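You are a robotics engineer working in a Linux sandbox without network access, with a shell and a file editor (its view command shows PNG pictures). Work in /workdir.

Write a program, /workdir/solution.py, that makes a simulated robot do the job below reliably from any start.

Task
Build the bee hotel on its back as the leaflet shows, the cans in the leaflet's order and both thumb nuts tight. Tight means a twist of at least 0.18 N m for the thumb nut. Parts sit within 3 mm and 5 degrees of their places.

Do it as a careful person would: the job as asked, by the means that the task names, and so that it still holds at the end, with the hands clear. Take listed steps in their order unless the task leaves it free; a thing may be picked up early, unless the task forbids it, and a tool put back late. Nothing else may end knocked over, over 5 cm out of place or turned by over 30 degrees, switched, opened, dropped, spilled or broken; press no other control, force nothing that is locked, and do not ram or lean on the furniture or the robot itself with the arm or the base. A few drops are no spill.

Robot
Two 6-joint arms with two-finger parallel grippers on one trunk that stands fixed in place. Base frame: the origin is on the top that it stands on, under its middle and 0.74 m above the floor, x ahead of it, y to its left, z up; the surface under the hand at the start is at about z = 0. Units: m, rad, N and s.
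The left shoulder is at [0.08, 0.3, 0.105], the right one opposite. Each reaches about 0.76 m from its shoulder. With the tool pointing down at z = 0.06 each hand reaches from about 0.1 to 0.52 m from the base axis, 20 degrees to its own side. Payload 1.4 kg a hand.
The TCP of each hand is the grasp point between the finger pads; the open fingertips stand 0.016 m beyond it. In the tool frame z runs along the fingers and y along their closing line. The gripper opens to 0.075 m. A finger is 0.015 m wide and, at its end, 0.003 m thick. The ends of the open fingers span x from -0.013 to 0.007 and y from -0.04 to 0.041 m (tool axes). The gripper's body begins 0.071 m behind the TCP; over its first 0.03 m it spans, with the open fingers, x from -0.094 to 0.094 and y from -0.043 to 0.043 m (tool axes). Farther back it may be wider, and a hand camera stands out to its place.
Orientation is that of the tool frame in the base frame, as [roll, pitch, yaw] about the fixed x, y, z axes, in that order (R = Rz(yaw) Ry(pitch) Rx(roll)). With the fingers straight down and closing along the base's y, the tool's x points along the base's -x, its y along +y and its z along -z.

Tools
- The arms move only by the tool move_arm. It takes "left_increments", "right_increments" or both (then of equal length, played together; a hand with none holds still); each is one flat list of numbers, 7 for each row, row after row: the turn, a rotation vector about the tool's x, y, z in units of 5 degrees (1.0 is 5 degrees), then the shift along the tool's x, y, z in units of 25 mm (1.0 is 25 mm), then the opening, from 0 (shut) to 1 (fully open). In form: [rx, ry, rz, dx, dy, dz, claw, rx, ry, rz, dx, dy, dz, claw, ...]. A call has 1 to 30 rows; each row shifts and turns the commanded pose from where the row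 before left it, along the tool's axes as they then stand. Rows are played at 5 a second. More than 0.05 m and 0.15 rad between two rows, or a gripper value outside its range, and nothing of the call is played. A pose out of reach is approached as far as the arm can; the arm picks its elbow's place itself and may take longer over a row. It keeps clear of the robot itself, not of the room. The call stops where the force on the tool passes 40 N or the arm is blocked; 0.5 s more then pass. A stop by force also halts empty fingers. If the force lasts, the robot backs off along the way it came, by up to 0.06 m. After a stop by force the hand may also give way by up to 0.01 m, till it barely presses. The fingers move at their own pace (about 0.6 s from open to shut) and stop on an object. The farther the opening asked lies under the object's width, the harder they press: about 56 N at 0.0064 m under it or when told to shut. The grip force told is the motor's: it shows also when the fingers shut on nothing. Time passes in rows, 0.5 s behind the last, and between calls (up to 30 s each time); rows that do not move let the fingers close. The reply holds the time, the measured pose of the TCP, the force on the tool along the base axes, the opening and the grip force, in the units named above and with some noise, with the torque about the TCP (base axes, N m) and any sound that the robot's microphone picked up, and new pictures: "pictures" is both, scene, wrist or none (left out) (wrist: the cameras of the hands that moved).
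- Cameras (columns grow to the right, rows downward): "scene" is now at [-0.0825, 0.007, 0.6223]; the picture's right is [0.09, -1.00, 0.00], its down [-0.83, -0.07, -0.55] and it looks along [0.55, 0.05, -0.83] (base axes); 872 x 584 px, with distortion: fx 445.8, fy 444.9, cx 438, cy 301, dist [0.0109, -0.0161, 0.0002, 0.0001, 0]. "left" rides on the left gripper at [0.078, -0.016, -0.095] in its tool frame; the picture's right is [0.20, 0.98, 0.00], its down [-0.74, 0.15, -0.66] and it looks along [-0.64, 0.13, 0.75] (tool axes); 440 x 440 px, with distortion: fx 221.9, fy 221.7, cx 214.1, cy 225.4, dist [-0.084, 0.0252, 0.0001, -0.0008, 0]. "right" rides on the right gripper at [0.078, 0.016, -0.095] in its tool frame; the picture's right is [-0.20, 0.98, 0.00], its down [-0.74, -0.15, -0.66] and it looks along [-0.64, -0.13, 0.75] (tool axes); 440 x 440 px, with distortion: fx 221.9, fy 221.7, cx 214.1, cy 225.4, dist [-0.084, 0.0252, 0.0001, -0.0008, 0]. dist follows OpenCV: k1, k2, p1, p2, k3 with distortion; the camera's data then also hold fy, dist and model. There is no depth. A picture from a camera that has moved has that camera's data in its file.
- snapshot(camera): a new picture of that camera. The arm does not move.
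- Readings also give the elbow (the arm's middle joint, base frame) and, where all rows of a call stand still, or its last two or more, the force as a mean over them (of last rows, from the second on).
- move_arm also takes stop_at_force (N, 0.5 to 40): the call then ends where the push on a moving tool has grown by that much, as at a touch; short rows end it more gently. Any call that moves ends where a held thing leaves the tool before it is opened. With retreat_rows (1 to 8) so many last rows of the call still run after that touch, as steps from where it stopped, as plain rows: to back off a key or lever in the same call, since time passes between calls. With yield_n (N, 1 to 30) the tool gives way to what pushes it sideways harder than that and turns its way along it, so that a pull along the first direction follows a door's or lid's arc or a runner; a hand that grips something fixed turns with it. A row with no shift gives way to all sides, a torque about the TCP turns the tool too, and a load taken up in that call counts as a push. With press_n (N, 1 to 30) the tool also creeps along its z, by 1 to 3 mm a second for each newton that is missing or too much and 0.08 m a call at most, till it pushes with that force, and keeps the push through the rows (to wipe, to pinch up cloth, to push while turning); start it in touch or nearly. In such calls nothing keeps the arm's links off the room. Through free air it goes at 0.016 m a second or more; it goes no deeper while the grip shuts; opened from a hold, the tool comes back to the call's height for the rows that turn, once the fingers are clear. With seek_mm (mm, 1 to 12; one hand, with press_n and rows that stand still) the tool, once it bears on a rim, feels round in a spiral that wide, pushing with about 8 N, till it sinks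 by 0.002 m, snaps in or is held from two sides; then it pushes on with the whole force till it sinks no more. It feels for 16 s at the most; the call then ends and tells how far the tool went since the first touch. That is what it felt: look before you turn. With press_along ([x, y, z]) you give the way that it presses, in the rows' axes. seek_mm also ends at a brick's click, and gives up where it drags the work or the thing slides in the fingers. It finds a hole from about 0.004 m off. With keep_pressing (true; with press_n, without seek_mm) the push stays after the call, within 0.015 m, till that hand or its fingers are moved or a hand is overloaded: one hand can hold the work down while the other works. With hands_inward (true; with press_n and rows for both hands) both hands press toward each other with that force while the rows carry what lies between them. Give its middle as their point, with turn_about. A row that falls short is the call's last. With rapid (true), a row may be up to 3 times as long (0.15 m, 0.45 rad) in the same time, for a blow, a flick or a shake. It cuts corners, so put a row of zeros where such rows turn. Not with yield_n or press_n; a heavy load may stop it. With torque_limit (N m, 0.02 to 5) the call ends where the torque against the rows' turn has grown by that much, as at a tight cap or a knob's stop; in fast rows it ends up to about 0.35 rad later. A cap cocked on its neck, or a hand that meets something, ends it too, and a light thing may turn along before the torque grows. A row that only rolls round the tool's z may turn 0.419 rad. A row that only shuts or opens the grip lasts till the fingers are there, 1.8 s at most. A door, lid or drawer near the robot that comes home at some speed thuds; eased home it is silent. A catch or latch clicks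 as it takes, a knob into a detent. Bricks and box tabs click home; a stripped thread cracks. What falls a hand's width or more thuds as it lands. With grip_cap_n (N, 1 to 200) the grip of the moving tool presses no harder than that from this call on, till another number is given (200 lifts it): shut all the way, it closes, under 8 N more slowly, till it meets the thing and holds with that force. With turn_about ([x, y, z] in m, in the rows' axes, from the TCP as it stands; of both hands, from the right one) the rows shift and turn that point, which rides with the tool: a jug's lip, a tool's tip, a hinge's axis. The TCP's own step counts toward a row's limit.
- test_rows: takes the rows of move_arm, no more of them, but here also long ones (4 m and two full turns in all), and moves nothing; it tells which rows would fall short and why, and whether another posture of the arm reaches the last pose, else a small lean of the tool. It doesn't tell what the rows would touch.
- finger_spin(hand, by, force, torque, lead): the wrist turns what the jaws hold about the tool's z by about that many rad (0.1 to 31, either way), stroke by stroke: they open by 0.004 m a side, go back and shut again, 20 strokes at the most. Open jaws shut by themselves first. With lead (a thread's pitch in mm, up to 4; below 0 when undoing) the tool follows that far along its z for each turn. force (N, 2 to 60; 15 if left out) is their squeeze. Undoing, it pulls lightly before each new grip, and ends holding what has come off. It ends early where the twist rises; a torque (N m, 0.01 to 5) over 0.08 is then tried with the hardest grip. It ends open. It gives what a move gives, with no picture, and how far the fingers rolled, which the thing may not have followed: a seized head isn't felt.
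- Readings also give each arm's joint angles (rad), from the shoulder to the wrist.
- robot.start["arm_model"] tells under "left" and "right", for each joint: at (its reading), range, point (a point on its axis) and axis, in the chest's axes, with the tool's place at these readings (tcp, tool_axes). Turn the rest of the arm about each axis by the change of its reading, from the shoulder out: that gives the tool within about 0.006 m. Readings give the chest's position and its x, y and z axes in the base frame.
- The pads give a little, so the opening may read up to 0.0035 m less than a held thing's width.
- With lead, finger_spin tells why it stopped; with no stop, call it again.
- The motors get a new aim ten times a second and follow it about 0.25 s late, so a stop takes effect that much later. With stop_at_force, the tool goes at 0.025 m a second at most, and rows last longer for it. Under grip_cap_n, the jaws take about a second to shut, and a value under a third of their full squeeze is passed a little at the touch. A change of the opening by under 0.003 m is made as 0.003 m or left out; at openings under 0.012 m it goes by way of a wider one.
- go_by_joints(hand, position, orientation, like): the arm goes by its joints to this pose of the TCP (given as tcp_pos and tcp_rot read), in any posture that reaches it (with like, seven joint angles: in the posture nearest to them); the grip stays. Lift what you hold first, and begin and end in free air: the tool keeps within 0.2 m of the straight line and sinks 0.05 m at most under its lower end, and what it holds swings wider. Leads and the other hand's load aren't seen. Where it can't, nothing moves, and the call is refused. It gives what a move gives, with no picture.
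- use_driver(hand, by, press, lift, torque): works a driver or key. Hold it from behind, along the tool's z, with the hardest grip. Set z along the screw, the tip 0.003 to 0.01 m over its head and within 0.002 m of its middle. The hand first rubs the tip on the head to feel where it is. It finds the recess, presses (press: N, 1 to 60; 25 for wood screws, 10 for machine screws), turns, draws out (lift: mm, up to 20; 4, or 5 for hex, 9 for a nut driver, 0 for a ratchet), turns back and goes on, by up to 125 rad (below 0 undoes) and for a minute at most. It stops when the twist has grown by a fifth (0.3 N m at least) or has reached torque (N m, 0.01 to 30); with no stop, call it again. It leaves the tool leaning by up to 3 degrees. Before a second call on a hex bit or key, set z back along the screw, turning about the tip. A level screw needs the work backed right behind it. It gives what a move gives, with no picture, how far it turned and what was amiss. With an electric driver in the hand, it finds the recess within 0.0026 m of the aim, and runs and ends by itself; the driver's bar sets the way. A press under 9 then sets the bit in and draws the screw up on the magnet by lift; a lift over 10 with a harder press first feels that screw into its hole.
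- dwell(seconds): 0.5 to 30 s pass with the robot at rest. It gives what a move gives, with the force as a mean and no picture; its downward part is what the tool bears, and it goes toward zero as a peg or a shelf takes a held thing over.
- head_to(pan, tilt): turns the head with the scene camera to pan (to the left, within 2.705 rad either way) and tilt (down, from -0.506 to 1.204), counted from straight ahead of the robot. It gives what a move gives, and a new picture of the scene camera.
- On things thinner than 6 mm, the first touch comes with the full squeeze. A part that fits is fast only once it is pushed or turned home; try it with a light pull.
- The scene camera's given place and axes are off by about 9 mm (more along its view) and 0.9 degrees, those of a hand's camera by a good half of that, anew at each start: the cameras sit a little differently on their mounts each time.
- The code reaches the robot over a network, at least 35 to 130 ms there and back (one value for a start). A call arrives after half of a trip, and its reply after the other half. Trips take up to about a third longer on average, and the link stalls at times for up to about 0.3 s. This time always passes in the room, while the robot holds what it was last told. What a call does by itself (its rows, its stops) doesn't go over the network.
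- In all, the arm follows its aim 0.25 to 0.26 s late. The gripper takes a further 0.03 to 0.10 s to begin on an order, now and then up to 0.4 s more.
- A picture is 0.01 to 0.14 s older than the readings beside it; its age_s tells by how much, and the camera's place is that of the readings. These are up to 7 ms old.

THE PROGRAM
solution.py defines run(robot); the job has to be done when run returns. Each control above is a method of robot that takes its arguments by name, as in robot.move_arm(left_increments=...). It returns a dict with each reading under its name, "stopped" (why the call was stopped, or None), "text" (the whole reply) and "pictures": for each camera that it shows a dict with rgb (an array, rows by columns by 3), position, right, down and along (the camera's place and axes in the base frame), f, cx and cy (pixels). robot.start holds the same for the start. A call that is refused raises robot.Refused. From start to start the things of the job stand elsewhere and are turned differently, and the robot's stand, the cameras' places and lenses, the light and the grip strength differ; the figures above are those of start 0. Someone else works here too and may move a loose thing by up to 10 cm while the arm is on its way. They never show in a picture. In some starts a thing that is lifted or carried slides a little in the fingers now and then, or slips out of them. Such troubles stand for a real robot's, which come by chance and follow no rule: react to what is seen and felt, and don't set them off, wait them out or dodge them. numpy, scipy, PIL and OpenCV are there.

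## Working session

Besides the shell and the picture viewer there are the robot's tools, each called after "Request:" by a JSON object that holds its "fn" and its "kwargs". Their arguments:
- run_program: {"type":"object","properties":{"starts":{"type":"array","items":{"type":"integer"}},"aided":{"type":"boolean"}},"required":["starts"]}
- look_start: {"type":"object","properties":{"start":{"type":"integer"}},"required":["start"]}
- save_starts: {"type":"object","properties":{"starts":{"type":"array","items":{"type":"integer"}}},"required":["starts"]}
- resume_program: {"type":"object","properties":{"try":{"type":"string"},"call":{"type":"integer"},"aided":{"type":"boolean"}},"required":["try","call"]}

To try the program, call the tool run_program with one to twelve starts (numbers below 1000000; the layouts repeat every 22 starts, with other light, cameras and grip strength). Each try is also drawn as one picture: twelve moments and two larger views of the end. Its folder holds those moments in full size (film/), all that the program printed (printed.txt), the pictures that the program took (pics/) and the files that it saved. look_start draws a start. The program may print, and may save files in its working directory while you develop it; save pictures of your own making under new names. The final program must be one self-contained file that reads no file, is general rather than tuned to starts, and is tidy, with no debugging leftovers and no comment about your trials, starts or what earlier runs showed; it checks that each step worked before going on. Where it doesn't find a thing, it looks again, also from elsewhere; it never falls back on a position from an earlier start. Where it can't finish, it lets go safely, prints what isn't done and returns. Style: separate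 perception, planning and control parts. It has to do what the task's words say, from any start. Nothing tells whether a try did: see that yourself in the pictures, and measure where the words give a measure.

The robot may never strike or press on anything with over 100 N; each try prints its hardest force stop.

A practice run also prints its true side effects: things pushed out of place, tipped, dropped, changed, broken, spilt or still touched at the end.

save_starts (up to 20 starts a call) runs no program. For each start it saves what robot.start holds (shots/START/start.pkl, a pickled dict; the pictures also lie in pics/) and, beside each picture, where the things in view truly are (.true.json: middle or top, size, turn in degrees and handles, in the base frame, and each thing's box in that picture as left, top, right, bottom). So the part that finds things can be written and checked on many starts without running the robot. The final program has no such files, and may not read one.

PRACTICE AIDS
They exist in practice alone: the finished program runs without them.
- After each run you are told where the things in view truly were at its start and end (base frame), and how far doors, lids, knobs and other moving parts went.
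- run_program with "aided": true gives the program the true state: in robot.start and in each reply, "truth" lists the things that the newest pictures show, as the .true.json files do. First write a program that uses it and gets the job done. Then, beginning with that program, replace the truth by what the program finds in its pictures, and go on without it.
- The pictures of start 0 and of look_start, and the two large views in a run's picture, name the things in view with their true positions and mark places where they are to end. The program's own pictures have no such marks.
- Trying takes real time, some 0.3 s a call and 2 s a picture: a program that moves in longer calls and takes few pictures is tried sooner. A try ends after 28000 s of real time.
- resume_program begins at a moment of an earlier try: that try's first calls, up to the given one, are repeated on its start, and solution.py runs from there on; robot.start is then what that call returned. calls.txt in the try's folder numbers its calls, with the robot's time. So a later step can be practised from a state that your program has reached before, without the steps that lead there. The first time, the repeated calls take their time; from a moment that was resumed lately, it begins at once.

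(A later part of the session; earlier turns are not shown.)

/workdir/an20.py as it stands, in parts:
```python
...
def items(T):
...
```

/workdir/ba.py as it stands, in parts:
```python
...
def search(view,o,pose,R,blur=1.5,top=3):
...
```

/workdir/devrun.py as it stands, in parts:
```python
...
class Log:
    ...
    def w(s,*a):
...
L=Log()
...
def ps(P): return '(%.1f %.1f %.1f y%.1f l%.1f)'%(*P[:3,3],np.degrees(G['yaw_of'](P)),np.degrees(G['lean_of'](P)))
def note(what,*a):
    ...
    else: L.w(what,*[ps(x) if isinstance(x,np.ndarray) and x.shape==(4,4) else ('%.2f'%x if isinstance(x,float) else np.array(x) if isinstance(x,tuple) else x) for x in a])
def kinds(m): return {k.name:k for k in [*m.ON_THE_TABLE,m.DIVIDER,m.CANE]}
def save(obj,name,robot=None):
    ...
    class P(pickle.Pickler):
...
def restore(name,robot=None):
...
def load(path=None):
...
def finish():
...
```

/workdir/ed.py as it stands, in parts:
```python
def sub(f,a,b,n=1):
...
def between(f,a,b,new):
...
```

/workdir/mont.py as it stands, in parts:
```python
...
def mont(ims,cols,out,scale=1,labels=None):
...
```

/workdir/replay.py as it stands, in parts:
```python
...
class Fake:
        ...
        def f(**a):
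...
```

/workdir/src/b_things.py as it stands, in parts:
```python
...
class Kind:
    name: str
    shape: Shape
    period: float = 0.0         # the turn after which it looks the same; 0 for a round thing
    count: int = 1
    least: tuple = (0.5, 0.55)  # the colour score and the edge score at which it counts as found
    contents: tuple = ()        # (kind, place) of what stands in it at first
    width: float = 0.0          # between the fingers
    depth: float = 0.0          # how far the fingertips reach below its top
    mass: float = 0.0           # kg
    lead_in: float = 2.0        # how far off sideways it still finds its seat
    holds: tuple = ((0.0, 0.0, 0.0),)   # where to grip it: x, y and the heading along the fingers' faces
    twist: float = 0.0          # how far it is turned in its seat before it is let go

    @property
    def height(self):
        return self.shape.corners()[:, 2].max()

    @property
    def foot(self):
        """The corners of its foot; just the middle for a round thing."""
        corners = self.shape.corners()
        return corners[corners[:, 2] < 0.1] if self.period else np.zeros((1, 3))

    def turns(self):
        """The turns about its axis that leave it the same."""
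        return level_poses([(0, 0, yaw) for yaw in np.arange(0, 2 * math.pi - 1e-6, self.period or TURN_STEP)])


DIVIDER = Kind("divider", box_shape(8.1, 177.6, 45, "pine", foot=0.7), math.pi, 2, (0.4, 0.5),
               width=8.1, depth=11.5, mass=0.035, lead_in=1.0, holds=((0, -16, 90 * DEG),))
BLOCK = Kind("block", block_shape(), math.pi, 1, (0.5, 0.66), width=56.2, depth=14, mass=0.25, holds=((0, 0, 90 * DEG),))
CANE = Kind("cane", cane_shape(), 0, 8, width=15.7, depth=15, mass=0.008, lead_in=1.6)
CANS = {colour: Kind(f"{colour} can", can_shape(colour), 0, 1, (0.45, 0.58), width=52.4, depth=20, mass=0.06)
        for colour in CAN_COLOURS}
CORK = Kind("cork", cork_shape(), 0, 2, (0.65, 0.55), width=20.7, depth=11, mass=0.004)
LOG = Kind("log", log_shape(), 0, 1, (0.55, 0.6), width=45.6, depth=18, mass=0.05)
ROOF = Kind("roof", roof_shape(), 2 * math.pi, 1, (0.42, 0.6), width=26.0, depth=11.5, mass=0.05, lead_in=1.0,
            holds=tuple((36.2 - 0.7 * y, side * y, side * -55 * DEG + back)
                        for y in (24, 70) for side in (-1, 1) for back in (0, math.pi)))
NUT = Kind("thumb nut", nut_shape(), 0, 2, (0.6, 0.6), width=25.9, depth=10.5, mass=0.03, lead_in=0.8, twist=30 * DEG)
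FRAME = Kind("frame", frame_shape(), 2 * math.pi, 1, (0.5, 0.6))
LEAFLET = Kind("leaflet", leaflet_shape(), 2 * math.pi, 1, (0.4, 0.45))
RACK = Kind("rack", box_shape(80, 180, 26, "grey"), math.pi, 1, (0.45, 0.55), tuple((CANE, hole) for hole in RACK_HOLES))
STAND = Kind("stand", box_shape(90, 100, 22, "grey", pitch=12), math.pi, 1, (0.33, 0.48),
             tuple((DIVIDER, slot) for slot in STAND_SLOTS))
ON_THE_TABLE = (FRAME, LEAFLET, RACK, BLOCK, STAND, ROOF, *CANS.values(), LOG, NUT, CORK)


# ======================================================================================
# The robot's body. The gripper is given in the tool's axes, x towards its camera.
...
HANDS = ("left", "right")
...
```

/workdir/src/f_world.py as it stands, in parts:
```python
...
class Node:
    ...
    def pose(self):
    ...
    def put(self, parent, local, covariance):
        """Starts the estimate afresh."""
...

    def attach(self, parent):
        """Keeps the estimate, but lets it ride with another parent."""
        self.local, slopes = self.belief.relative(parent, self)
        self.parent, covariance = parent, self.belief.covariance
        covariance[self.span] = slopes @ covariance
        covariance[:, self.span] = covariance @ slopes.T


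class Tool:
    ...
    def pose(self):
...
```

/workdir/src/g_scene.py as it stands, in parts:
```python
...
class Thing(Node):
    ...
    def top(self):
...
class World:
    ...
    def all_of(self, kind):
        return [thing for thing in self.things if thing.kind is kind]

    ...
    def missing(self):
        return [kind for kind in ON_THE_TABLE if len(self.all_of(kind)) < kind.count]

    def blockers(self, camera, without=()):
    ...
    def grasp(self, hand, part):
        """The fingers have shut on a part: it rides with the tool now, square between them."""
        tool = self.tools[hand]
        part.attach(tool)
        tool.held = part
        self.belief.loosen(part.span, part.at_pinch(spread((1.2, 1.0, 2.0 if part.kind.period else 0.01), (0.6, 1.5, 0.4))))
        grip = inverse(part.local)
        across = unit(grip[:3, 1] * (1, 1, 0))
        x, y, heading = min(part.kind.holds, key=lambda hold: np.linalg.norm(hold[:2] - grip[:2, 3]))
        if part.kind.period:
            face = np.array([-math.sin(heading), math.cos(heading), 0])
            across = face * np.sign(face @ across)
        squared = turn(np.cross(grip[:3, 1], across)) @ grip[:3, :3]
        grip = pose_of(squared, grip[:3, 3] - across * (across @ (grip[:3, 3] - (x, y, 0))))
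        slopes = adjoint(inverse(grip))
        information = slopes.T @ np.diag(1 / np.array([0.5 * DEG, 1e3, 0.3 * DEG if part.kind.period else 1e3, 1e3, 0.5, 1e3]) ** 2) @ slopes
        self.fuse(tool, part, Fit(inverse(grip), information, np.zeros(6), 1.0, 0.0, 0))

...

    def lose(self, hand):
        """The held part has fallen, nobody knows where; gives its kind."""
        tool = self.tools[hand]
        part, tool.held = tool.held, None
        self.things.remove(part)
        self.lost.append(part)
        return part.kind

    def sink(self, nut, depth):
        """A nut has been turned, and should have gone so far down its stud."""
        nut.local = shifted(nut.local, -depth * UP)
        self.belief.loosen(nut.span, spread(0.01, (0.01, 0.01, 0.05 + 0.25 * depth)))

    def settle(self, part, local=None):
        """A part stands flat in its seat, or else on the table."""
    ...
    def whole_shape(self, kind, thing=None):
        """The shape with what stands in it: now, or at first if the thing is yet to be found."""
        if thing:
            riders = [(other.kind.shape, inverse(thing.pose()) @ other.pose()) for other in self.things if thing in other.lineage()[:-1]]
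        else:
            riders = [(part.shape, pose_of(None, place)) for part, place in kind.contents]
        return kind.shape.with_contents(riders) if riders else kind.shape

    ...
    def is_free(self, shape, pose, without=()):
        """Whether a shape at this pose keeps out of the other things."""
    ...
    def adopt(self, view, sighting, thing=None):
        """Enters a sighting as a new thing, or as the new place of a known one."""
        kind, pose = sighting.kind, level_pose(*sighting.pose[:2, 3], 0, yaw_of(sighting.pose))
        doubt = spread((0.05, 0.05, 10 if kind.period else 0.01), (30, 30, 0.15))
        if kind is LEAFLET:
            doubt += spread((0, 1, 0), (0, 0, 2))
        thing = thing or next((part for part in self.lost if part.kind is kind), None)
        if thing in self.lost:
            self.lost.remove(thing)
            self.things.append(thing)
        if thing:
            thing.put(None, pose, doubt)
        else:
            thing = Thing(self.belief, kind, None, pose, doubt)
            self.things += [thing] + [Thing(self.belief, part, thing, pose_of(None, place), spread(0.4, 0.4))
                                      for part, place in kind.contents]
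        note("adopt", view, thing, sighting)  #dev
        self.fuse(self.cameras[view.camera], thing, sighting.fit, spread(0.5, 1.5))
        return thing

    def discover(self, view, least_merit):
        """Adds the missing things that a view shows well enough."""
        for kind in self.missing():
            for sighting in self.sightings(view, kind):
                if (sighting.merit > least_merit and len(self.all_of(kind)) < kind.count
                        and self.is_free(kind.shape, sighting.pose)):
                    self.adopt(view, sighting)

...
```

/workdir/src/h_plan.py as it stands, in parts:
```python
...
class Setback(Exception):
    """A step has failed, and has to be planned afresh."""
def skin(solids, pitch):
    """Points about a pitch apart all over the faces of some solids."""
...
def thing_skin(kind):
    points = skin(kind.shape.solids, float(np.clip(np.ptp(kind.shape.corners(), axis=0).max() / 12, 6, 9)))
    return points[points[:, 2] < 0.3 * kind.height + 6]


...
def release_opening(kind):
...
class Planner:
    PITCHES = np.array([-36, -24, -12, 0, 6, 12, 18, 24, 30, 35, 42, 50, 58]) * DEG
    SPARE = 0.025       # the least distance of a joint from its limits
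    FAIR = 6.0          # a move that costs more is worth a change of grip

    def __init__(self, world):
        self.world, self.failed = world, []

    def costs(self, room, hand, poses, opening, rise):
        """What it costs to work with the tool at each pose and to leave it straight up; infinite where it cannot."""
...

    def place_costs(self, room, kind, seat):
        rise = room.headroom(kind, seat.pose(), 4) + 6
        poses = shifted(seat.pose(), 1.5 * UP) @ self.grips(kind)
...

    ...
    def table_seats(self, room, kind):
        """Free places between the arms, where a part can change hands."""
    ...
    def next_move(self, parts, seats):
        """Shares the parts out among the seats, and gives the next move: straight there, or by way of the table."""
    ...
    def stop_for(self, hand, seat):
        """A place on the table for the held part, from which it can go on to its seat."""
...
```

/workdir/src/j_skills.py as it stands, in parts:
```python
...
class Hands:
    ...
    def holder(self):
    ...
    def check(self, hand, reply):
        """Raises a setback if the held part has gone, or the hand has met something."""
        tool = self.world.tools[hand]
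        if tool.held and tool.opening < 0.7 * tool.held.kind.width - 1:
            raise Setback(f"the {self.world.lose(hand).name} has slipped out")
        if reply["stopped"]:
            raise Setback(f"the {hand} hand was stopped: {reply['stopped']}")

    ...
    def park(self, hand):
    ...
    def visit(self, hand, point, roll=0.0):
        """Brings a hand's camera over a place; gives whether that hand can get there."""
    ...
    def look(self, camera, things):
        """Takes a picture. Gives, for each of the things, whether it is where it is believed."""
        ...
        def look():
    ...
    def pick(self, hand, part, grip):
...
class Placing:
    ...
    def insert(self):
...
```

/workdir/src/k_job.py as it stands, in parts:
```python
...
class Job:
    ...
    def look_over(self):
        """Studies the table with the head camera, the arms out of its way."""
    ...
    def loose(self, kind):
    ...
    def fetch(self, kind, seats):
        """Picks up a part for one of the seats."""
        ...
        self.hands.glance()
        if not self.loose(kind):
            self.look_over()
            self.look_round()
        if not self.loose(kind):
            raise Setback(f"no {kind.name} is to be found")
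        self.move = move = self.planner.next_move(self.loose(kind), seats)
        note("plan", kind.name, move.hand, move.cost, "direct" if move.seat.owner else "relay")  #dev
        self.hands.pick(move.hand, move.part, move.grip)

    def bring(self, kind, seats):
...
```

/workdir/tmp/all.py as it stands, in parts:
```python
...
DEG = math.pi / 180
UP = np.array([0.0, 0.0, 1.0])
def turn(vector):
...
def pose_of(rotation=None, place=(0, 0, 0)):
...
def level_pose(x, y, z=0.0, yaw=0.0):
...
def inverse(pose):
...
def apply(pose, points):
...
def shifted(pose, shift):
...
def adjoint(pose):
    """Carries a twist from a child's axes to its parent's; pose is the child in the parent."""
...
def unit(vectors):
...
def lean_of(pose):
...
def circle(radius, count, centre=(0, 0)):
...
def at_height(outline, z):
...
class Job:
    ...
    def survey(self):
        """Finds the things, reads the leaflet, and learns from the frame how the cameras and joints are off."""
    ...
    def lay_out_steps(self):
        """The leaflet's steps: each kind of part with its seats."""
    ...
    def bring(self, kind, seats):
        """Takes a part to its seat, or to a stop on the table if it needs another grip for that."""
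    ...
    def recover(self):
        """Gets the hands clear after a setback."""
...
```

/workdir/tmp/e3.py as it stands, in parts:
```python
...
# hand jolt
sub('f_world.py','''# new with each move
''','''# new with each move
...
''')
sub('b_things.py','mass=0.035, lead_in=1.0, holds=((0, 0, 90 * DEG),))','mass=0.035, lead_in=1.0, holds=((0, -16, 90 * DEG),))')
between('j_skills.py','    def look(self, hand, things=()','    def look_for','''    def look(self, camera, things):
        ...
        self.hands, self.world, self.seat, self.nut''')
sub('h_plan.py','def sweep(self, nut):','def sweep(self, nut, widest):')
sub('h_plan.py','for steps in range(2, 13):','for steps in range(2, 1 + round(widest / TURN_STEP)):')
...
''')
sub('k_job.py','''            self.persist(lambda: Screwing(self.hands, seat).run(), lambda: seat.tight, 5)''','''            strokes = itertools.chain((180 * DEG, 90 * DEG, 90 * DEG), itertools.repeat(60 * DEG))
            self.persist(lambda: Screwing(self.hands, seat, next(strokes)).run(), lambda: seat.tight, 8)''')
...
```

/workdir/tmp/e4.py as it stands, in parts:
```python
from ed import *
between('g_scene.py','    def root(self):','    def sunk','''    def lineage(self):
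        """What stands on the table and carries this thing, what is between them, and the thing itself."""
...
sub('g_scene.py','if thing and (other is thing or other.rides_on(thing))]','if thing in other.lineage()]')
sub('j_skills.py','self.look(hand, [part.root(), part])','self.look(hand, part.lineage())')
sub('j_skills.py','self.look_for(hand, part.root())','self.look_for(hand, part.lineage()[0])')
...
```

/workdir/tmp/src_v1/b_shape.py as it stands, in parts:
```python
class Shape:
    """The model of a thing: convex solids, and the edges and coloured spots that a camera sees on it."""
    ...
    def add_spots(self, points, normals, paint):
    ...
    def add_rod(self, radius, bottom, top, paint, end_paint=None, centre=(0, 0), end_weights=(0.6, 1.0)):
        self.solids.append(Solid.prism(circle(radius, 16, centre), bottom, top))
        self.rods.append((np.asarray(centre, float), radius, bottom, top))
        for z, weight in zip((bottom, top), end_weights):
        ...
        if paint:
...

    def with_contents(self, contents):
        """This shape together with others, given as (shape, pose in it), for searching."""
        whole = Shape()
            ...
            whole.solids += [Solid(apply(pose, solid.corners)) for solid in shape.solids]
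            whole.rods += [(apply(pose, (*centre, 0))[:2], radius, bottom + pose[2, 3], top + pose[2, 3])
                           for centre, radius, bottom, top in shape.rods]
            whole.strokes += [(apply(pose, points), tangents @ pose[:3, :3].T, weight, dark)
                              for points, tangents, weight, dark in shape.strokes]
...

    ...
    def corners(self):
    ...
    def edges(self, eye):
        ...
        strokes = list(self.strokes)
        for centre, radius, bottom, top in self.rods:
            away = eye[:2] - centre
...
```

```bash
cd /workdir; cat > tmp/e1.py <<'E'
from ed import sub, between
sub('b_shape.py','self.rods.append((np.asarray(centre, float), radius, bottom, top))','self.rods.append((np.array([(*centre, bottom), (*centre, top)], float), radius))')
between('b_shape.py','            whole.rods += [','            whole.strokes','            whole.rods += [(apply(pose, ends), radius) for ends, radius in shape.rods]\n')
sub('b_shape.py','''given as (shape, pose in it), for searching."""''','''given as (shape, pose in it)."""''')
between('b_shape.py','        for centre, radius, bottom, top in self.rods:','        sizes = ','''        for (start, end), radius in self.rods:
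            axis, count = unit(end - start), max(3, int(np.linalg.norm(end - start) / 4))
            away = np.cross(axis, np.cross(eye - start, axis))
            half = math.acos(min(1.0, radius / max(np.linalg.norm(away), 1e-6)))
            points = start + np.outer((np.arange(count) + 1) / (count + 1), end - start)
            for angle in (-half, half):
                strokes.append((points + radius * turn(angle * axis) @ unit(away), np.tile(axis, (count, 1)), 1.0, 0))
''')
sub('b_things.py','''    twist: float = 0.0          # how far it is turned in its seat before it is let go

''','''    twist: float = 0.0          # how far it is turned in its seat before it is let go
    righted: "Kind" = None      # what a fallen part becomes by a quarter turn towards standing
    quarter: np.ndarray = None  # the axes of that kind in its own

    @property
    def upright(self):
        return self.righted.upright if self.righted else self

''')
sub('b_things.py','''DIVIDER = Kind("divider"''','''def fallen(kind, underside):
    """The kinds that a round part becomes when it lies on its side, and when it stands on its head."""
    radius, height, shape = kind.width / 2, kind.height, kind.shape.with_contents([])
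    shape.add_spots(at_height(np.vstack([circle(0.78 * radius, 10), circle(1, 3)]), 0), -UP, underside)
    on_side = pose_of(turn([0, 90 * DEG, 0]), (-height / 2, 0, radius))
    on_head = pose_of(turn([math.pi, 0, 0]), height * UP)
    end = height / 2 - min(0.3 * height, 12)
    lying = replace(kind, name=f"fallen {kind.name}", shape=Shape().with_contents([(shape, on_side)]), period=2 * math.pi,
                    depth=radius + min(radius - 1.5, 11), twist=0.0, righted=kind, quarter=on_side,
                    holds=tuple((x, 0, heading) for x in (end, 0, -end) for heading in (0, math.pi)))
    upturned = replace(kind, name=f"upturned {kind.name}", shape=Shape().with_contents([(shape, on_head)]),
                       depth=max(kind.depth, 12.5), twist=0.0, righted=lying, quarter=on_head @ inverse(on_side))
    return lying, upturned


DIVIDER = Kind("divider"''')
sub('b_things.py','''ON_THE_TABLE = (FRAME, LEAFLET, RACK, BLOCK, STAND, ROOF, *CANS.values(), LOG, NUT, CORK)
''','''ON_THE_TABLE = (FRAME, LEAFLET, RACK, BLOCK, STAND, ROOF, *CANS.values(), LOG, NUT, CORK)
FALLEN = {kind: fallen(kind, underside) for kind, underside in (
    (CANE, "bamboo"), (CORK, "cork"), (LOG, "pine"), (NUT, "brass"), *((can, colour) for colour, can in CANS.items()))}
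''')
sub('f_world.py','''    def attach(self, parent):''','''    def reframe(self, axes):
        """Keeps the estimate, but gives it for other axes, which ride with the old ones."""
        self.local, slopes, covariance = self.local @ axes, adjoint(inverse(axes)), self.belief.covariance
        covariance[self.span] = slopes @ covariance[self.span]
        covariance[:, self.span] = covariance[:, self.span] @ slopes.T

    def attach(self, parent):''')
sub('g_scene.py','if thing.kind is kind]','if thing.kind.upright is kind]')
sub('g_scene.py','''        self.lost.append(part)
        return part.kind
''','''        self.lost.append(part)
        return part.kind

    def count_as_righted(self, part):
        """From now on a fallen part that a hand holds is to be set down with a quarter turn towards standing."""
        grip = inverse(part.local)
        part.reframe(max(part.kind.turns(), key=lambda turned: turned[:3, 0] @ grip[:3, 0]) @ part.kind.quarter)
        part.kind = part.kind.righted
''')
sub('h_plan.py','PITCHES = np.array([-36,','PITCHES = np.array([-48, -42, -36,')
sub('h_plan.py','''    def place_costs(self, room, kind, seat):
''','''    def righting_costs(self, room, kind):
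        """For each hand and grip, what it costs to set a fallen part down here and there, turned towards standing."""
        stops = np.array([shifted(stop.pose(), 1.5 * UP) for stop in self.table_seats(room, kind.righted)[:30]])
        grips = inverse(kind.quarter) @ self.grips(kind)[:, :1]
        poses, fit = (stops[:, None] @ kind.righted.turns()).reshape(-1, 4, 4) @ grips, grips[:, 0, 2, 2] < -0.5
        costs = {hand: np.full(poses.shape[:2], np.inf) for hand in HANDS}
        for hand in HANDS:
            costs[hand][fit] = self.costs(room, hand, poses[fit], release_opening(kind), 20)
        return costs

    def place_costs(self, room, kind, seat):
        if kind.righted and seat.owner:
            return self.righting_costs(room, kind)
''')
sub('h_plan.py','''    points = skin(kind.shape.solids, float(np.clip(np.ptp(kind.shape.corners(), axis=0).max() / 12, 6, 9)))
    return points[points[:, 2] < 0.3 * kind.height + 6]
''','''    points = skin(kind.shape.solids, float(np.clip(np.ptp(kind.shape.corners(), axis=0).max() / 12, 6, 9)))
    return points[points[:, 2] < 0.3 * kind.height + 6] if kind.period else points
''')
E
PYTHONPATH=. python3 tmp/e1.py; cat offplan.py; ls runs/029_start16/cp | sort -n | tr '\n' ' '
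```

```text
"offline: plan the whole job from the first checkpoint of runs"
import sys,glob,os,time; sys.path.insert(0,'/workdir'); os.chdir('/workdir/tmp')
import devrun; from devrun import np
m=devrun.load()
for run in sys.argv[1:]:
    cps=sorted(glob.glob('/workdir/runs/%s/cp/*.pkl'%run),key=lambda f:int(os.path.basename(f)[:-4]))
    old=devrun.restore(cps[0]); w=old.world; job=object.__new__(m.Job); job.world=w; job.planner=m.Planner(w); job.colours=old.colours
    if w.missing(): print(run,'missing'); continue
    out=[]; t=time.time(); job.lay_out_steps()
    for kind,seats in job.steps:
        s=kind.name[:5]+':'
        for _ in range(20):
            op=[x for x in seats if not x.part]
            if not op: break
            try: mv=job.planner.next_move([p for p in w.all_of(kind) if not p.fitted],op)
            except m.Setback: 
                s+=' FAIL'; mv=m.Move('x',np.eye(4),99,[p for p in w.all_of(kind) if not p.fitted][0],op[0])
            s+=' %s%.0f/%d%s'%(mv.hand[0],mv.cost,round(180-np.degrees(m.lean_of(mv.grip))),'' if mv.seat.owner else '*')
            mv.part.parent,mv.part.local=mv.seat.owner,mv.seat.local
            if mv.seat.owner: mv.seat.part=mv.part; mv.part.fitted=True
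        if kind is not m.CANE: out.append(s)
    for seat in seats:
        h,g,a,b=job.planner.sweep(seat.part,3.15); out.append('%s p%.0f %.0f'%(h[0],180-np.degrees(m.lean_of(g)),np.degrees(a-b)))
    print(run[4:],' | '.join(out),'t%.0f'%(time.time()-t))
23.pkl 53.pkl 85.pkl 112.pkl 139.pkl 166.pkl 197.pkl 226.pkl 252.pkl 278.pkl 305.pkl 330.pkl 342.pkl 417.pkl 492.pkl 567.pkl 642.pkl 717.pkl 792.pkl 
```

```bash
cd /workdir; cat > tmp/e1.py <<'E'
from ed import sub, between
sub('g_scene.py','part.reframe(max(','part.reframe(min(')
sub('h_plan.py','35, 42, 50, 58]','35, 42, 48, 58]')
sub('g_scene.py','''        return [kind for kind in ON_THE_TABLE if len(self.all_of(kind)) < kind.count]
''','''        kinds = dict.fromkeys([*ON_THE_TABLE, *(part.kind.upright for part in self.lost)])
        return [kind for kind in kinds if len(self.all_of(kind)) < kind.count]
''')
sub('g_scene.py','''        tool = self.tools[hand]
        part, tool.held = tool.held, None
        self.things.remove(part)
        self.lost.append(part)
        return part.kind
''','''        self.things.remove(part)
        self.lost.append(part)
        if isinstance(part.parent, Tool):
            part.parent.held = None
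''')
sub('g_scene.py','''    def lose(self, hand):
        """The held part has fallen, nobody knows where; gives its kind."""''','''    def lose(self, part):
        """A part has gone, nobody knows where."""''')
sub('j_skills.py','''        tool = self.world.tools[hand]
        if tool.held and tool.opening < 0.7 * tool.held.kind.width - 1:
            raise Setback(f"the {self.world.lose(hand).name} has slipped out")
''','''        tool = self.world.tools[hand]
        if (part := tool.held) and tool.opening < 0.7 * part.kind.width - 1:
            self.world.lose(part)
            raise Setback(f"the {part.kind.name} has slipped out")
''')
sub('g_scene.py','if part.kind is kind), None)','if part.kind.upright is kind.upright), None)')
sub('g_scene.py','''        if thing:
            thing.put(None, pose, doubt)
''','''        if thing:
            thing.kind = kind
            thing.put(None, pose, doubt)
''')
sub('g_scene.py','''            for sighting in self.sightings(view, kind):
                if (sighting.merit > least_merit and len(self.all_of(kind)) < kind.count
                        and self.is_free(kind.shape, sighting.pose)):
''','''            forms = [kind, *FALLEN.get(kind, ())] if any(part.kind.upright is kind for part in self.lost) else [kind]
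            sightings = [sighting for form in forms for sighting in self.sightings(view, form)]
            for sighting in sorted(sightings, key=lambda sighting: -sighting.merit):
                if (sighting.merit > least_merit and len(self.all_of(kind)) < kind.count
                        and self.is_free(sighting.kind.shape, sighting.pose)):
''')
sub('k_job.py','''        if not self.loose(kind):
            self.look_over()
''','''        if self.world.lost or not self.loose(kind):
            self.look_over()
''')
sub('k_job.py','''        self.move = move = self.planner.next_move(self.loose(kind), seats)
        note("plan", kind.name, move.hand, move.cost, "direct" if move.seat.owner else "relay")  #dev
        self.hands.pick(move.hand, move.part, move.grip)
''','''        parts = [part for part in self.loose(kind) if part.kind.righted][:1] or self.loose(kind)
        self.move = move = self.planner.next_move(parts, seats)
        note("plan", move.part.kind.name, move.hand, move.cost, "direct" if move.seat.owner else "relay")  #dev
        self.hands.pick(move.hand, move.part, move.grip)
        if move.part.kind.righted and move.seat.owner:
            self.world.count_as_righted(move.part)
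            move.seat = self.planner.stop_for(move.hand, move.seat)
''')
sub('/workdir/devrun.py','[*m.ON_THE_TABLE,m.DIVIDER,m.CANE]','[*m.ON_THE_TABLE,m.DIVIDER,m.CANE,*[k for f in getattr(m,"FALLEN",{}).values() for k in f]]')
E
PYTHONPATH=. python3 tmp/e1.py; cat > tmp/off1.py <<'E'
import sys,glob,os,time; sys.path.insert(0,'/workdir'); os.chdir('/workdir/tmp')
import devrun; from devrun import np
m=devrun.load()
job=devrun.restore('/workdir/runs/029_start16/cp/23.pkl'); w=job.world; P=m.Planner(w)
rng=np.random.default_rng(0)
for kind,seats in job.steps:
    if kind not in m.FALLEN or kind.name in('yellow can','red can'): continue
    part=w.all_of(kind)[0]; keep=part.parent,part.local
    for form in m.FALLEN[kind]:
        out=[]; t=time.time()
        for yaw in ([0,60,120,180,240,300] if form.period else [0]):
            part.kind=form; part.parent=None; part.local=m.level_pose(170,40,0,np.radians(yaw))
            try: mv=P.next_move([part],seats[:1]); out.append('%s%.0f/%d%s'%(mv.hand[0],mv.cost,round(180-np.degrees(m.lean_of(mv.grip))),'' if mv.seat.owner else '*'))
            except m.Setback: out.append('FAIL')
        print(form.name,*out,'t%.0f'%(time.time()-t),flush=True)
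    part.kind=kind; part.parent,part.local=keep
E
python3 tmp/off1.py
```

```text
fallen cane l7/0* r7/0* l7/0* r7/0* r5/35 l7/0* t22
upturned cane r10/58 t6
fallen blue can l12/0* r9/6* r9/0* l12/0* r8/48 l9/0* t22
upturned blue can r8/48 t4
fallen cork l10/0* r9/0* r9/0* r10/0* r7/42 l8/0* t23
upturned cork r12/48 t6
fallen log r9/0* r8/0* r8/0* r9/0* r8/48 l9/0* t24
upturned log r8/48 t5
fallen thumb nut l22/0* r22/0* r23/0* r22/6* r17/48 l22/0* t26
upturned thumb nut FAIL t3
```

```bash
cd /workdir; cat > solution.py <<'E'
import sys; sys.path.insert(0,'/workdir')
import devrun, traceback, numpy as np
from dataclasses import replace
def run(robot):
    m=devrun.load(); L=devrun.L
    try:
        job=m.Job(robot); w=job.world; job.survey(); job.lay_out_steps()
        def views(part):
            for hand,roll in (('left',0),('left',1.2),('right',0),('right',-1.2)):
                if job.hands.visit(hand,part.top(),roll): job.hands.look(hand,[part]); L.w('shot',hand,part.kind.name,devrun.ps(part.pose()))
            for h in m.HANDS: job.hands.park(h)
            job.hands.look('scene',[part]); L.w('shot scene',part.kind.name,devrun.ps(part.pose()))
        for kind,seats in job.steps:
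            if kind not in m.FALLEN or kind.name in('yellow can','red can'): continue
            lying,up=m.FALLEN[kind]; part=w.all_of(kind)[0]
            try:
                for old,new,q in ((kind,lying,m.inverse(lying.quarter)),(lying,up,m.inverse(up.quarter))):
                    for _ in range(3):
                        part.kind=replace(old,righted=new,quarter=q)
                        job.bring(kind,seats[:1])
                        if part.kind is new: break
                    views(part)
            except m.Setback as e:
                L.w('SETBACK',e); job.recover()
                if job.hands.holder(): break
                part.kind=old
    except Exception: print(traceback.format_exc(-3,False)[-700:])
    devrun.finish()
E
```

```text
(no output)
```

Request:
{"fn": "run_program", "kwargs": {"starts": [13,15]}}

```text
start 13: the program ran to its end; ended at 860 s after 446 calls; force stops 0; side effects: none; picture: runs/031_start13/film.png
truly, at the start (base frame, m): bee hotel frame middle [0.381, -0.013, 0.039], turned -92.0 degrees; divider board middle [0.431, 0.205, 0.031], turned -76.0 degrees; divider board middle [0.481, 0.217, 0.031], turned -76.0 degrees; cane block middle [0.322, 0.198, 0.031], turned -93.0 degrees; bamboo cane middle [0.271, -0.178, 0.042], turned -97.0 degrees; bamboo cane middle [0.312, -0.184, 0.042], turned -97.0 degrees; bamboo cane middle [0.265, -0.222, 0.042], turned -97.0 degrees; bamboo cane middle [0.307, -0.227, 0.042], turned -97.0 degrees; bamboo cane middle [0.26, -0.266, 0.042], turned -97.0 degrees; bamboo cane middle [0.302, -0.271, 0.042], turned -97.0 degrees; bamboo cane middle [0.255, -0.31, 0.042], turned -97.0 degrees; bamboo cane middle [0.296, -0.315, 0.042], turned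 -97.0 degrees; nesting can middle [0.127, 0.208, 0.036], turned -143.0 degrees; nesting can middle [0.194, 0.324, 0.036], turned 142.0 degrees; nesting can middle [0.166, 0.11, 0.036], turned 18.0 degrees; drilled log middle [0.15, -0.424, 0.027], turned 88.0 degrees
truly, at the end (base frame, m): 
calls 446 clock 859.4 real 683 cpu 144

start 15: the program ran to its end; ended at 498 s after 379 calls; force stops 0; side effects: bh cork0 is still touched; picture: runs/031_start15/film.png
truly, at the start (base frame, m): bee hotel frame middle [0.379, 0.211, 0.039], turned -96.0 degrees; divider board middle [0.446, 0.451, 0.031], turned -89.0 degrees; divider board middle [0.498, 0.452, 0.031], turned -89.0 degrees; cane block middle [0.322, 0.45, 0.031], turned -54.0 degrees; bamboo cane middle [0.266, 0.039, 0.042], turned -87.0 degrees; bamboo cane middle [0.308, 0.041, 0.042], turned -87.0 degrees; bamboo cane middle [0.268, -0.005, 0.042], turned -87.0 degrees; bamboo cane middle [0.31, -0.003, 0.042], turned -87.0 degrees; bamboo cane middle [0.271, -0.049, 0.042], turned -87.0 degrees; bamboo cane middle [0.313, -0.047, 0.042], turned -87.0 degrees; bamboo cane middle [0.274, -0.093, 0.042], turned -87.0 degrees; bamboo cane middle [0.316, -0.091, 0.042], turned -87.0 degrees; nesting can middle [0.148, 0.197, 0.036], turned 122.0 degrees; nesting can middle [0.328, 0.64, 0.036], turned -157.0 degrees; nesting can middle [0.077, 0.478, 0.036], turned -83.0 degrees; drilled log middle [0.229, -0.213, 0.027], turned -156.0 degrees
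truly, at the end (base frame, m): bee hotel frame middle [0.379, 0.211, 0.039], turned -96.0 degrees; divider board middle [0.446, 0.451, 0.031], turned -89.0 degrees; divider board middle [0.498, 0.452, 0.031], turned -89.0 degrees; cane block middle [0.322, 0.45, 0.031], turned -54.0 degrees; bamboo cane middle [0.266, 0.039, 0.042], turned -87.0 degrees; bamboo cane middle [0.214, 0.077, 0.036], turned 1.0 degrees; bamboo cane middle [0.269, -0.005, 0.042], turned -87.0 degrees; bamboo cane middle [0.31, -0.003, 0.042], turned -87.0 degrees; bamboo cane middle [0.271, -0.049, 0.042], turned -87.0 degrees; bamboo cane middle [0.313, -0.047, 0.042], turned -87.0 degrees; bamboo cane middle [0.274, -0.093, 0.042], turned -87.0 degrees; bamboo cane middle [0.316, -0.091, 0.042], turned -87.0 degrees; nesting can middle [0.153, -0.011, 0.036], turned -60.0 degrees; nesting can middle [0.077, 0.478, 0.036], turned -83.0 degrees; drilled log middle [0.229, -0.213, 0.027], turned -156.0 degrees; drilled cork middle [0.195, 0.159, 0.116], turned -61.0 degrees
calls 315 clock 498.2 real 423 cpu 81
```

```bash
cd /workdir; for r in 031_start13 031_start15; do python3 lg.py $r -s; grep -h "shot" runs/$r/log.txt | awk '{printf "%s:%s %s %s; ", $1,$4,$5,$6}'; echo; done
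```

```text
survey ['blue', 'yellow', 'red'] [] 
62 cane right 12.73 relay D0.4 T 
84 cane right 17.56 D2.5 T 
120 fallen cane right 7.27 relay D-0.2 T 
143 fallen cane right 5.16 D-0.5 T SETBACK no hand can bring the blue can to its place 
185 cork left 14.39 D1.8 T 
224 fallen cork right 10.08 relay D0.1 T 
249 fallen cork right 6.06 D0.3 T[-0.0 -0.0 0.1 6.5 -0.2 0.0] 
291 log right 14.72 relay D-0.5 T 
314 log right 10.55 D-0.4 T[0.0 0.0 0.4 -3.0 0.5 -0.0] 
353 fallen log right 11.64 relay D-1.0 T 
377 fallen log right 8.84 relay D-0.7 T 
399 fallen log right 5.33 D3.4 T[-0.0 -0.0 0.1 8.4 -1.8 0.1] 
441 thumb nut right 14.72 SETBACK the thumb nut has moved
109:left fallen cane; 111:left fallen cane; 115:right fallen cane; 117:right fallen cane; 119:scene fallen cane; 171:left upturned cane; 173:left upturned cane; 178:right upturned cane; 180:right upturned cane; 183:scene upturned cane; 211:left fallen cork; 213:left fallen cork; 218:right fallen cork; 220:right fallen cork; 223:scene fallen cork; 278:left upturned cork; 280:left upturned cork; 285:right upturned cork; 287:right upturned cork; 290:scene upturned cork; 341:left fallen log; 343:left fallen log; 348:right fallen log; 350:right fallen log; 352:scene fallen log; 428:left upturned log; 430:left upturned log; 435:right upturned log; 437:right upturned log; 440:scene upturned log; 
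survey ['blue', 'yellow', 'red'] [] 
24 cane left 9.79 D1.2 T 
60 fallen cane left 7.13 relay D-1.2 T 
83 fallen cane left 3.84 D3.0 T 
120 blue can right 9.22 D3.0 T[-0.0 -0.0 0.9 1.3 -5.0 -0.0] 
157 fallen blue can left 5.79 D2.3 T[0.0 -0.0 -0.1 8.7 0.2 0.2] 
197 cork left 8.69 OOR ref OOR ref OOR ref OOR ref OOR ref OOR ref OOR ref OOR ref OOR ref OOR ref OOR B127.4/127.7 ref OOR ref OOR ref OOR ref OOR ref OOR ref OOR B109.6/109.8 ref OOR ref OOR ref OOR ref OOR ref OOR ref OOR B92.4/92.6 ref OOR ref OOR ref OOR ref OOR ref OOR ref OOR B80.0/80.8 OOR ref OOR ref OOR ref OOR ref OOR ref OOR ref OOR B79.6/80.4 OOR ref OOR ref OOR ref OOR ref OOR ref OOR ref OOR B79.3/80.1 OOR ref OOR ref OOR ref OOR ref OOR ref OOR ref OOR B79.3/79.9 OOR ref OOR ref OOR ref OOR ref OOR ref OOR ref OOR B79.2/79.7 OOR ref OOR ref OOR ref OOR ref OOR ref OOR ref OOR B79.0/79.5 OOR ref OOR ref OOR ref OOR ref OOR ref OOR ref OOR B78.8/79.4 OOR SETBACK the fallen cork does not go in
47:left fallen cane; 49:left fallen cane; 54:right fallen cane; 56:right fallen cane; 59:scene fallen cane; 107:left upturned cane; 109:left upturned cane; 114:right upturned cane; 116:right upturned cane; 119:scene upturned cane; 146:left fallen blue; 148:left fallen blue; 152:right fallen blue; 154:right fallen blue; 156:scene fallen blue; 184:left upturned blue; 186:left upturned blue; 191:right upturned blue; 193:right upturned blue; 196:scene upturned blue; 
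```

```bash
cd /workdir; cat > tmp/shots.py <<'E'
import sys,re; sys.path.insert(0,'/workdir')
import numpy as np, cv2, pickle, glob, os
from replay import Fake
from mont import mont
ims=[];labs=[]
for run in sys.argv[1:]:
    rb=Fake(run,0)
    for l in open(f'/workdir/runs/{run}/log.txt'):
        if ' shot ' not in l or 'scene' in l: continue
        n=int(l.split()[0]); f=rb.pics[n-1]; im=cv2.imread(f)
        import json; j=json.load(open(f[:-4]+'.json'))
        x,y=map(float,re.search(r'\((\S+) (\S+)',l).groups()); p=np.array([x,y,25])/1000-j['position']
        u=j['f']*(p@j['right'])/(p@j['along'])+j['cx']; v=j['f']*(p@j['down'])/(p@j['along'])+j['cy']
        u=int(np.clip(u,50,390)); v=int(np.clip(v,50,390))
        ims.append((255*(im[v-50:v+50,u-50:u+50]/255.)**.75).astype(np.uint8)); labs.append(str(n))
mont(ims,8,'/workdir/tmp/a.png',2.2,labs)
E
python3 tmp/shots.py 031_start13 031_start15
```

```text
(no output)
```

View /workdir/tmp/a.png

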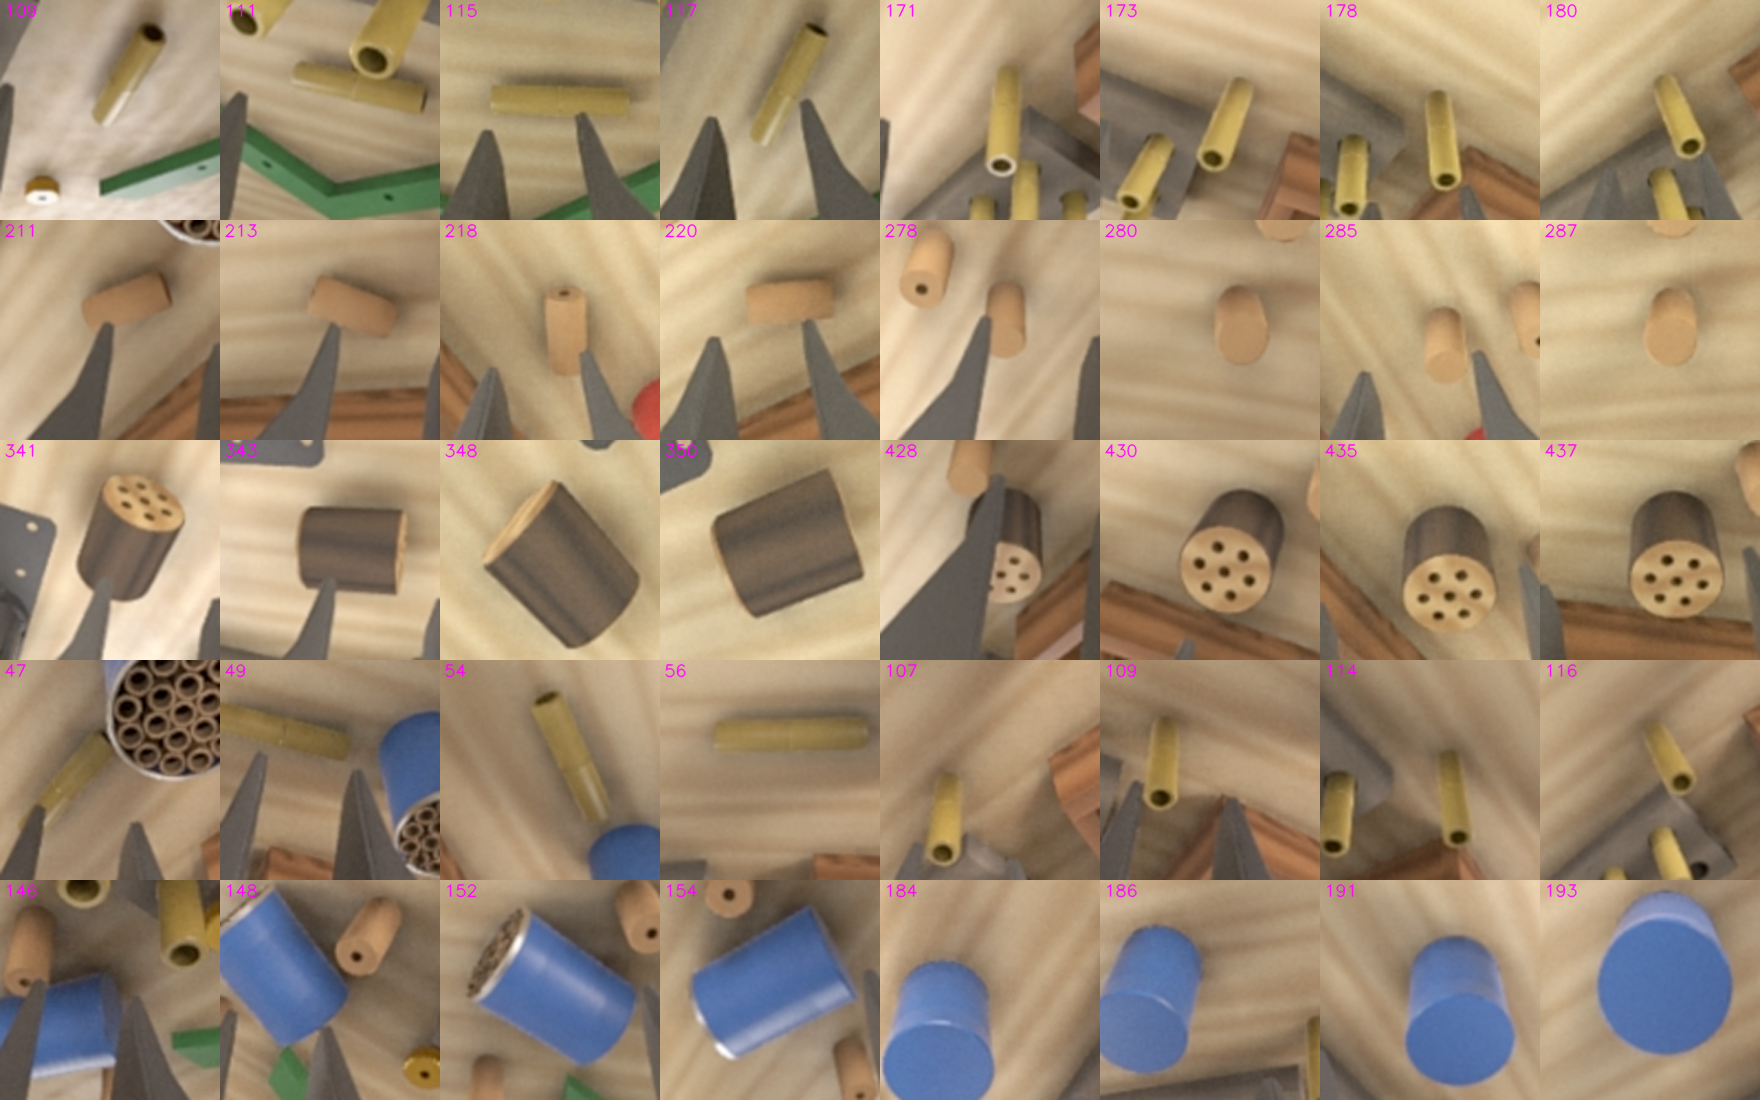

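```bash
cd /workdir; cat > tmp/z1.py <<'E'
import sys; sys.path.insert(0,'/workdir')
import numpy as np, cv2
from replay import Fake
from mont import mont
rb=Fake('031_start13',0)
import re
L=[l for l in open('/workdir/runs/031_start13/log.txt') if re.search('pick fallen|held|pick upt|placed',l)]
ns=[int(l.split()[0]) for l in L]
print([ (int(l.split()[0]),l.split()[2]) for l in L])
sel=[n for n in ns if 120<=n<=170][:8]+[n for n in ns if 353<=n<=428][:12]
mont([(255*(cv2.imread(rb.pics[n-1])[150:400,90:340]/255.)**.75).astype(np.uint8) for n in sel],5,'/workdir/tmp/a.png',1.4,[str(n) for n in sel])
E
python3 tmp/z1.py
```

```text
[(72, 'held'), (83, 'placed'), (94, 'held'), (105, 'placed'), (123, 'pick'), (125, 'pick'), (130, 'held'), (142, 'placed'), (146, 'pick'), (148, 'pick'), (153, 'held'), (166, 'placed'), (196, 'held'), (209, 'placed'), (228, 'pick'), (230, 'pick'), (235, 'held'), (248, 'placed'), (252, 'pick'), (254, 'pick'), (259, 'held'), (273, 'placed'), (301, 'held'), (313, 'placed'), (324, 'held'), (336, 'placed'), (357, 'pick'), (359, 'pick'), (364, 'held'), (376, 'placed'), (380, 'pick'), (382, 'pick'), (387, 'held'), (398, 'placed'), (402, 'pick'), (404, 'pick'), (409, 'held'), (423, 'placed')]
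```

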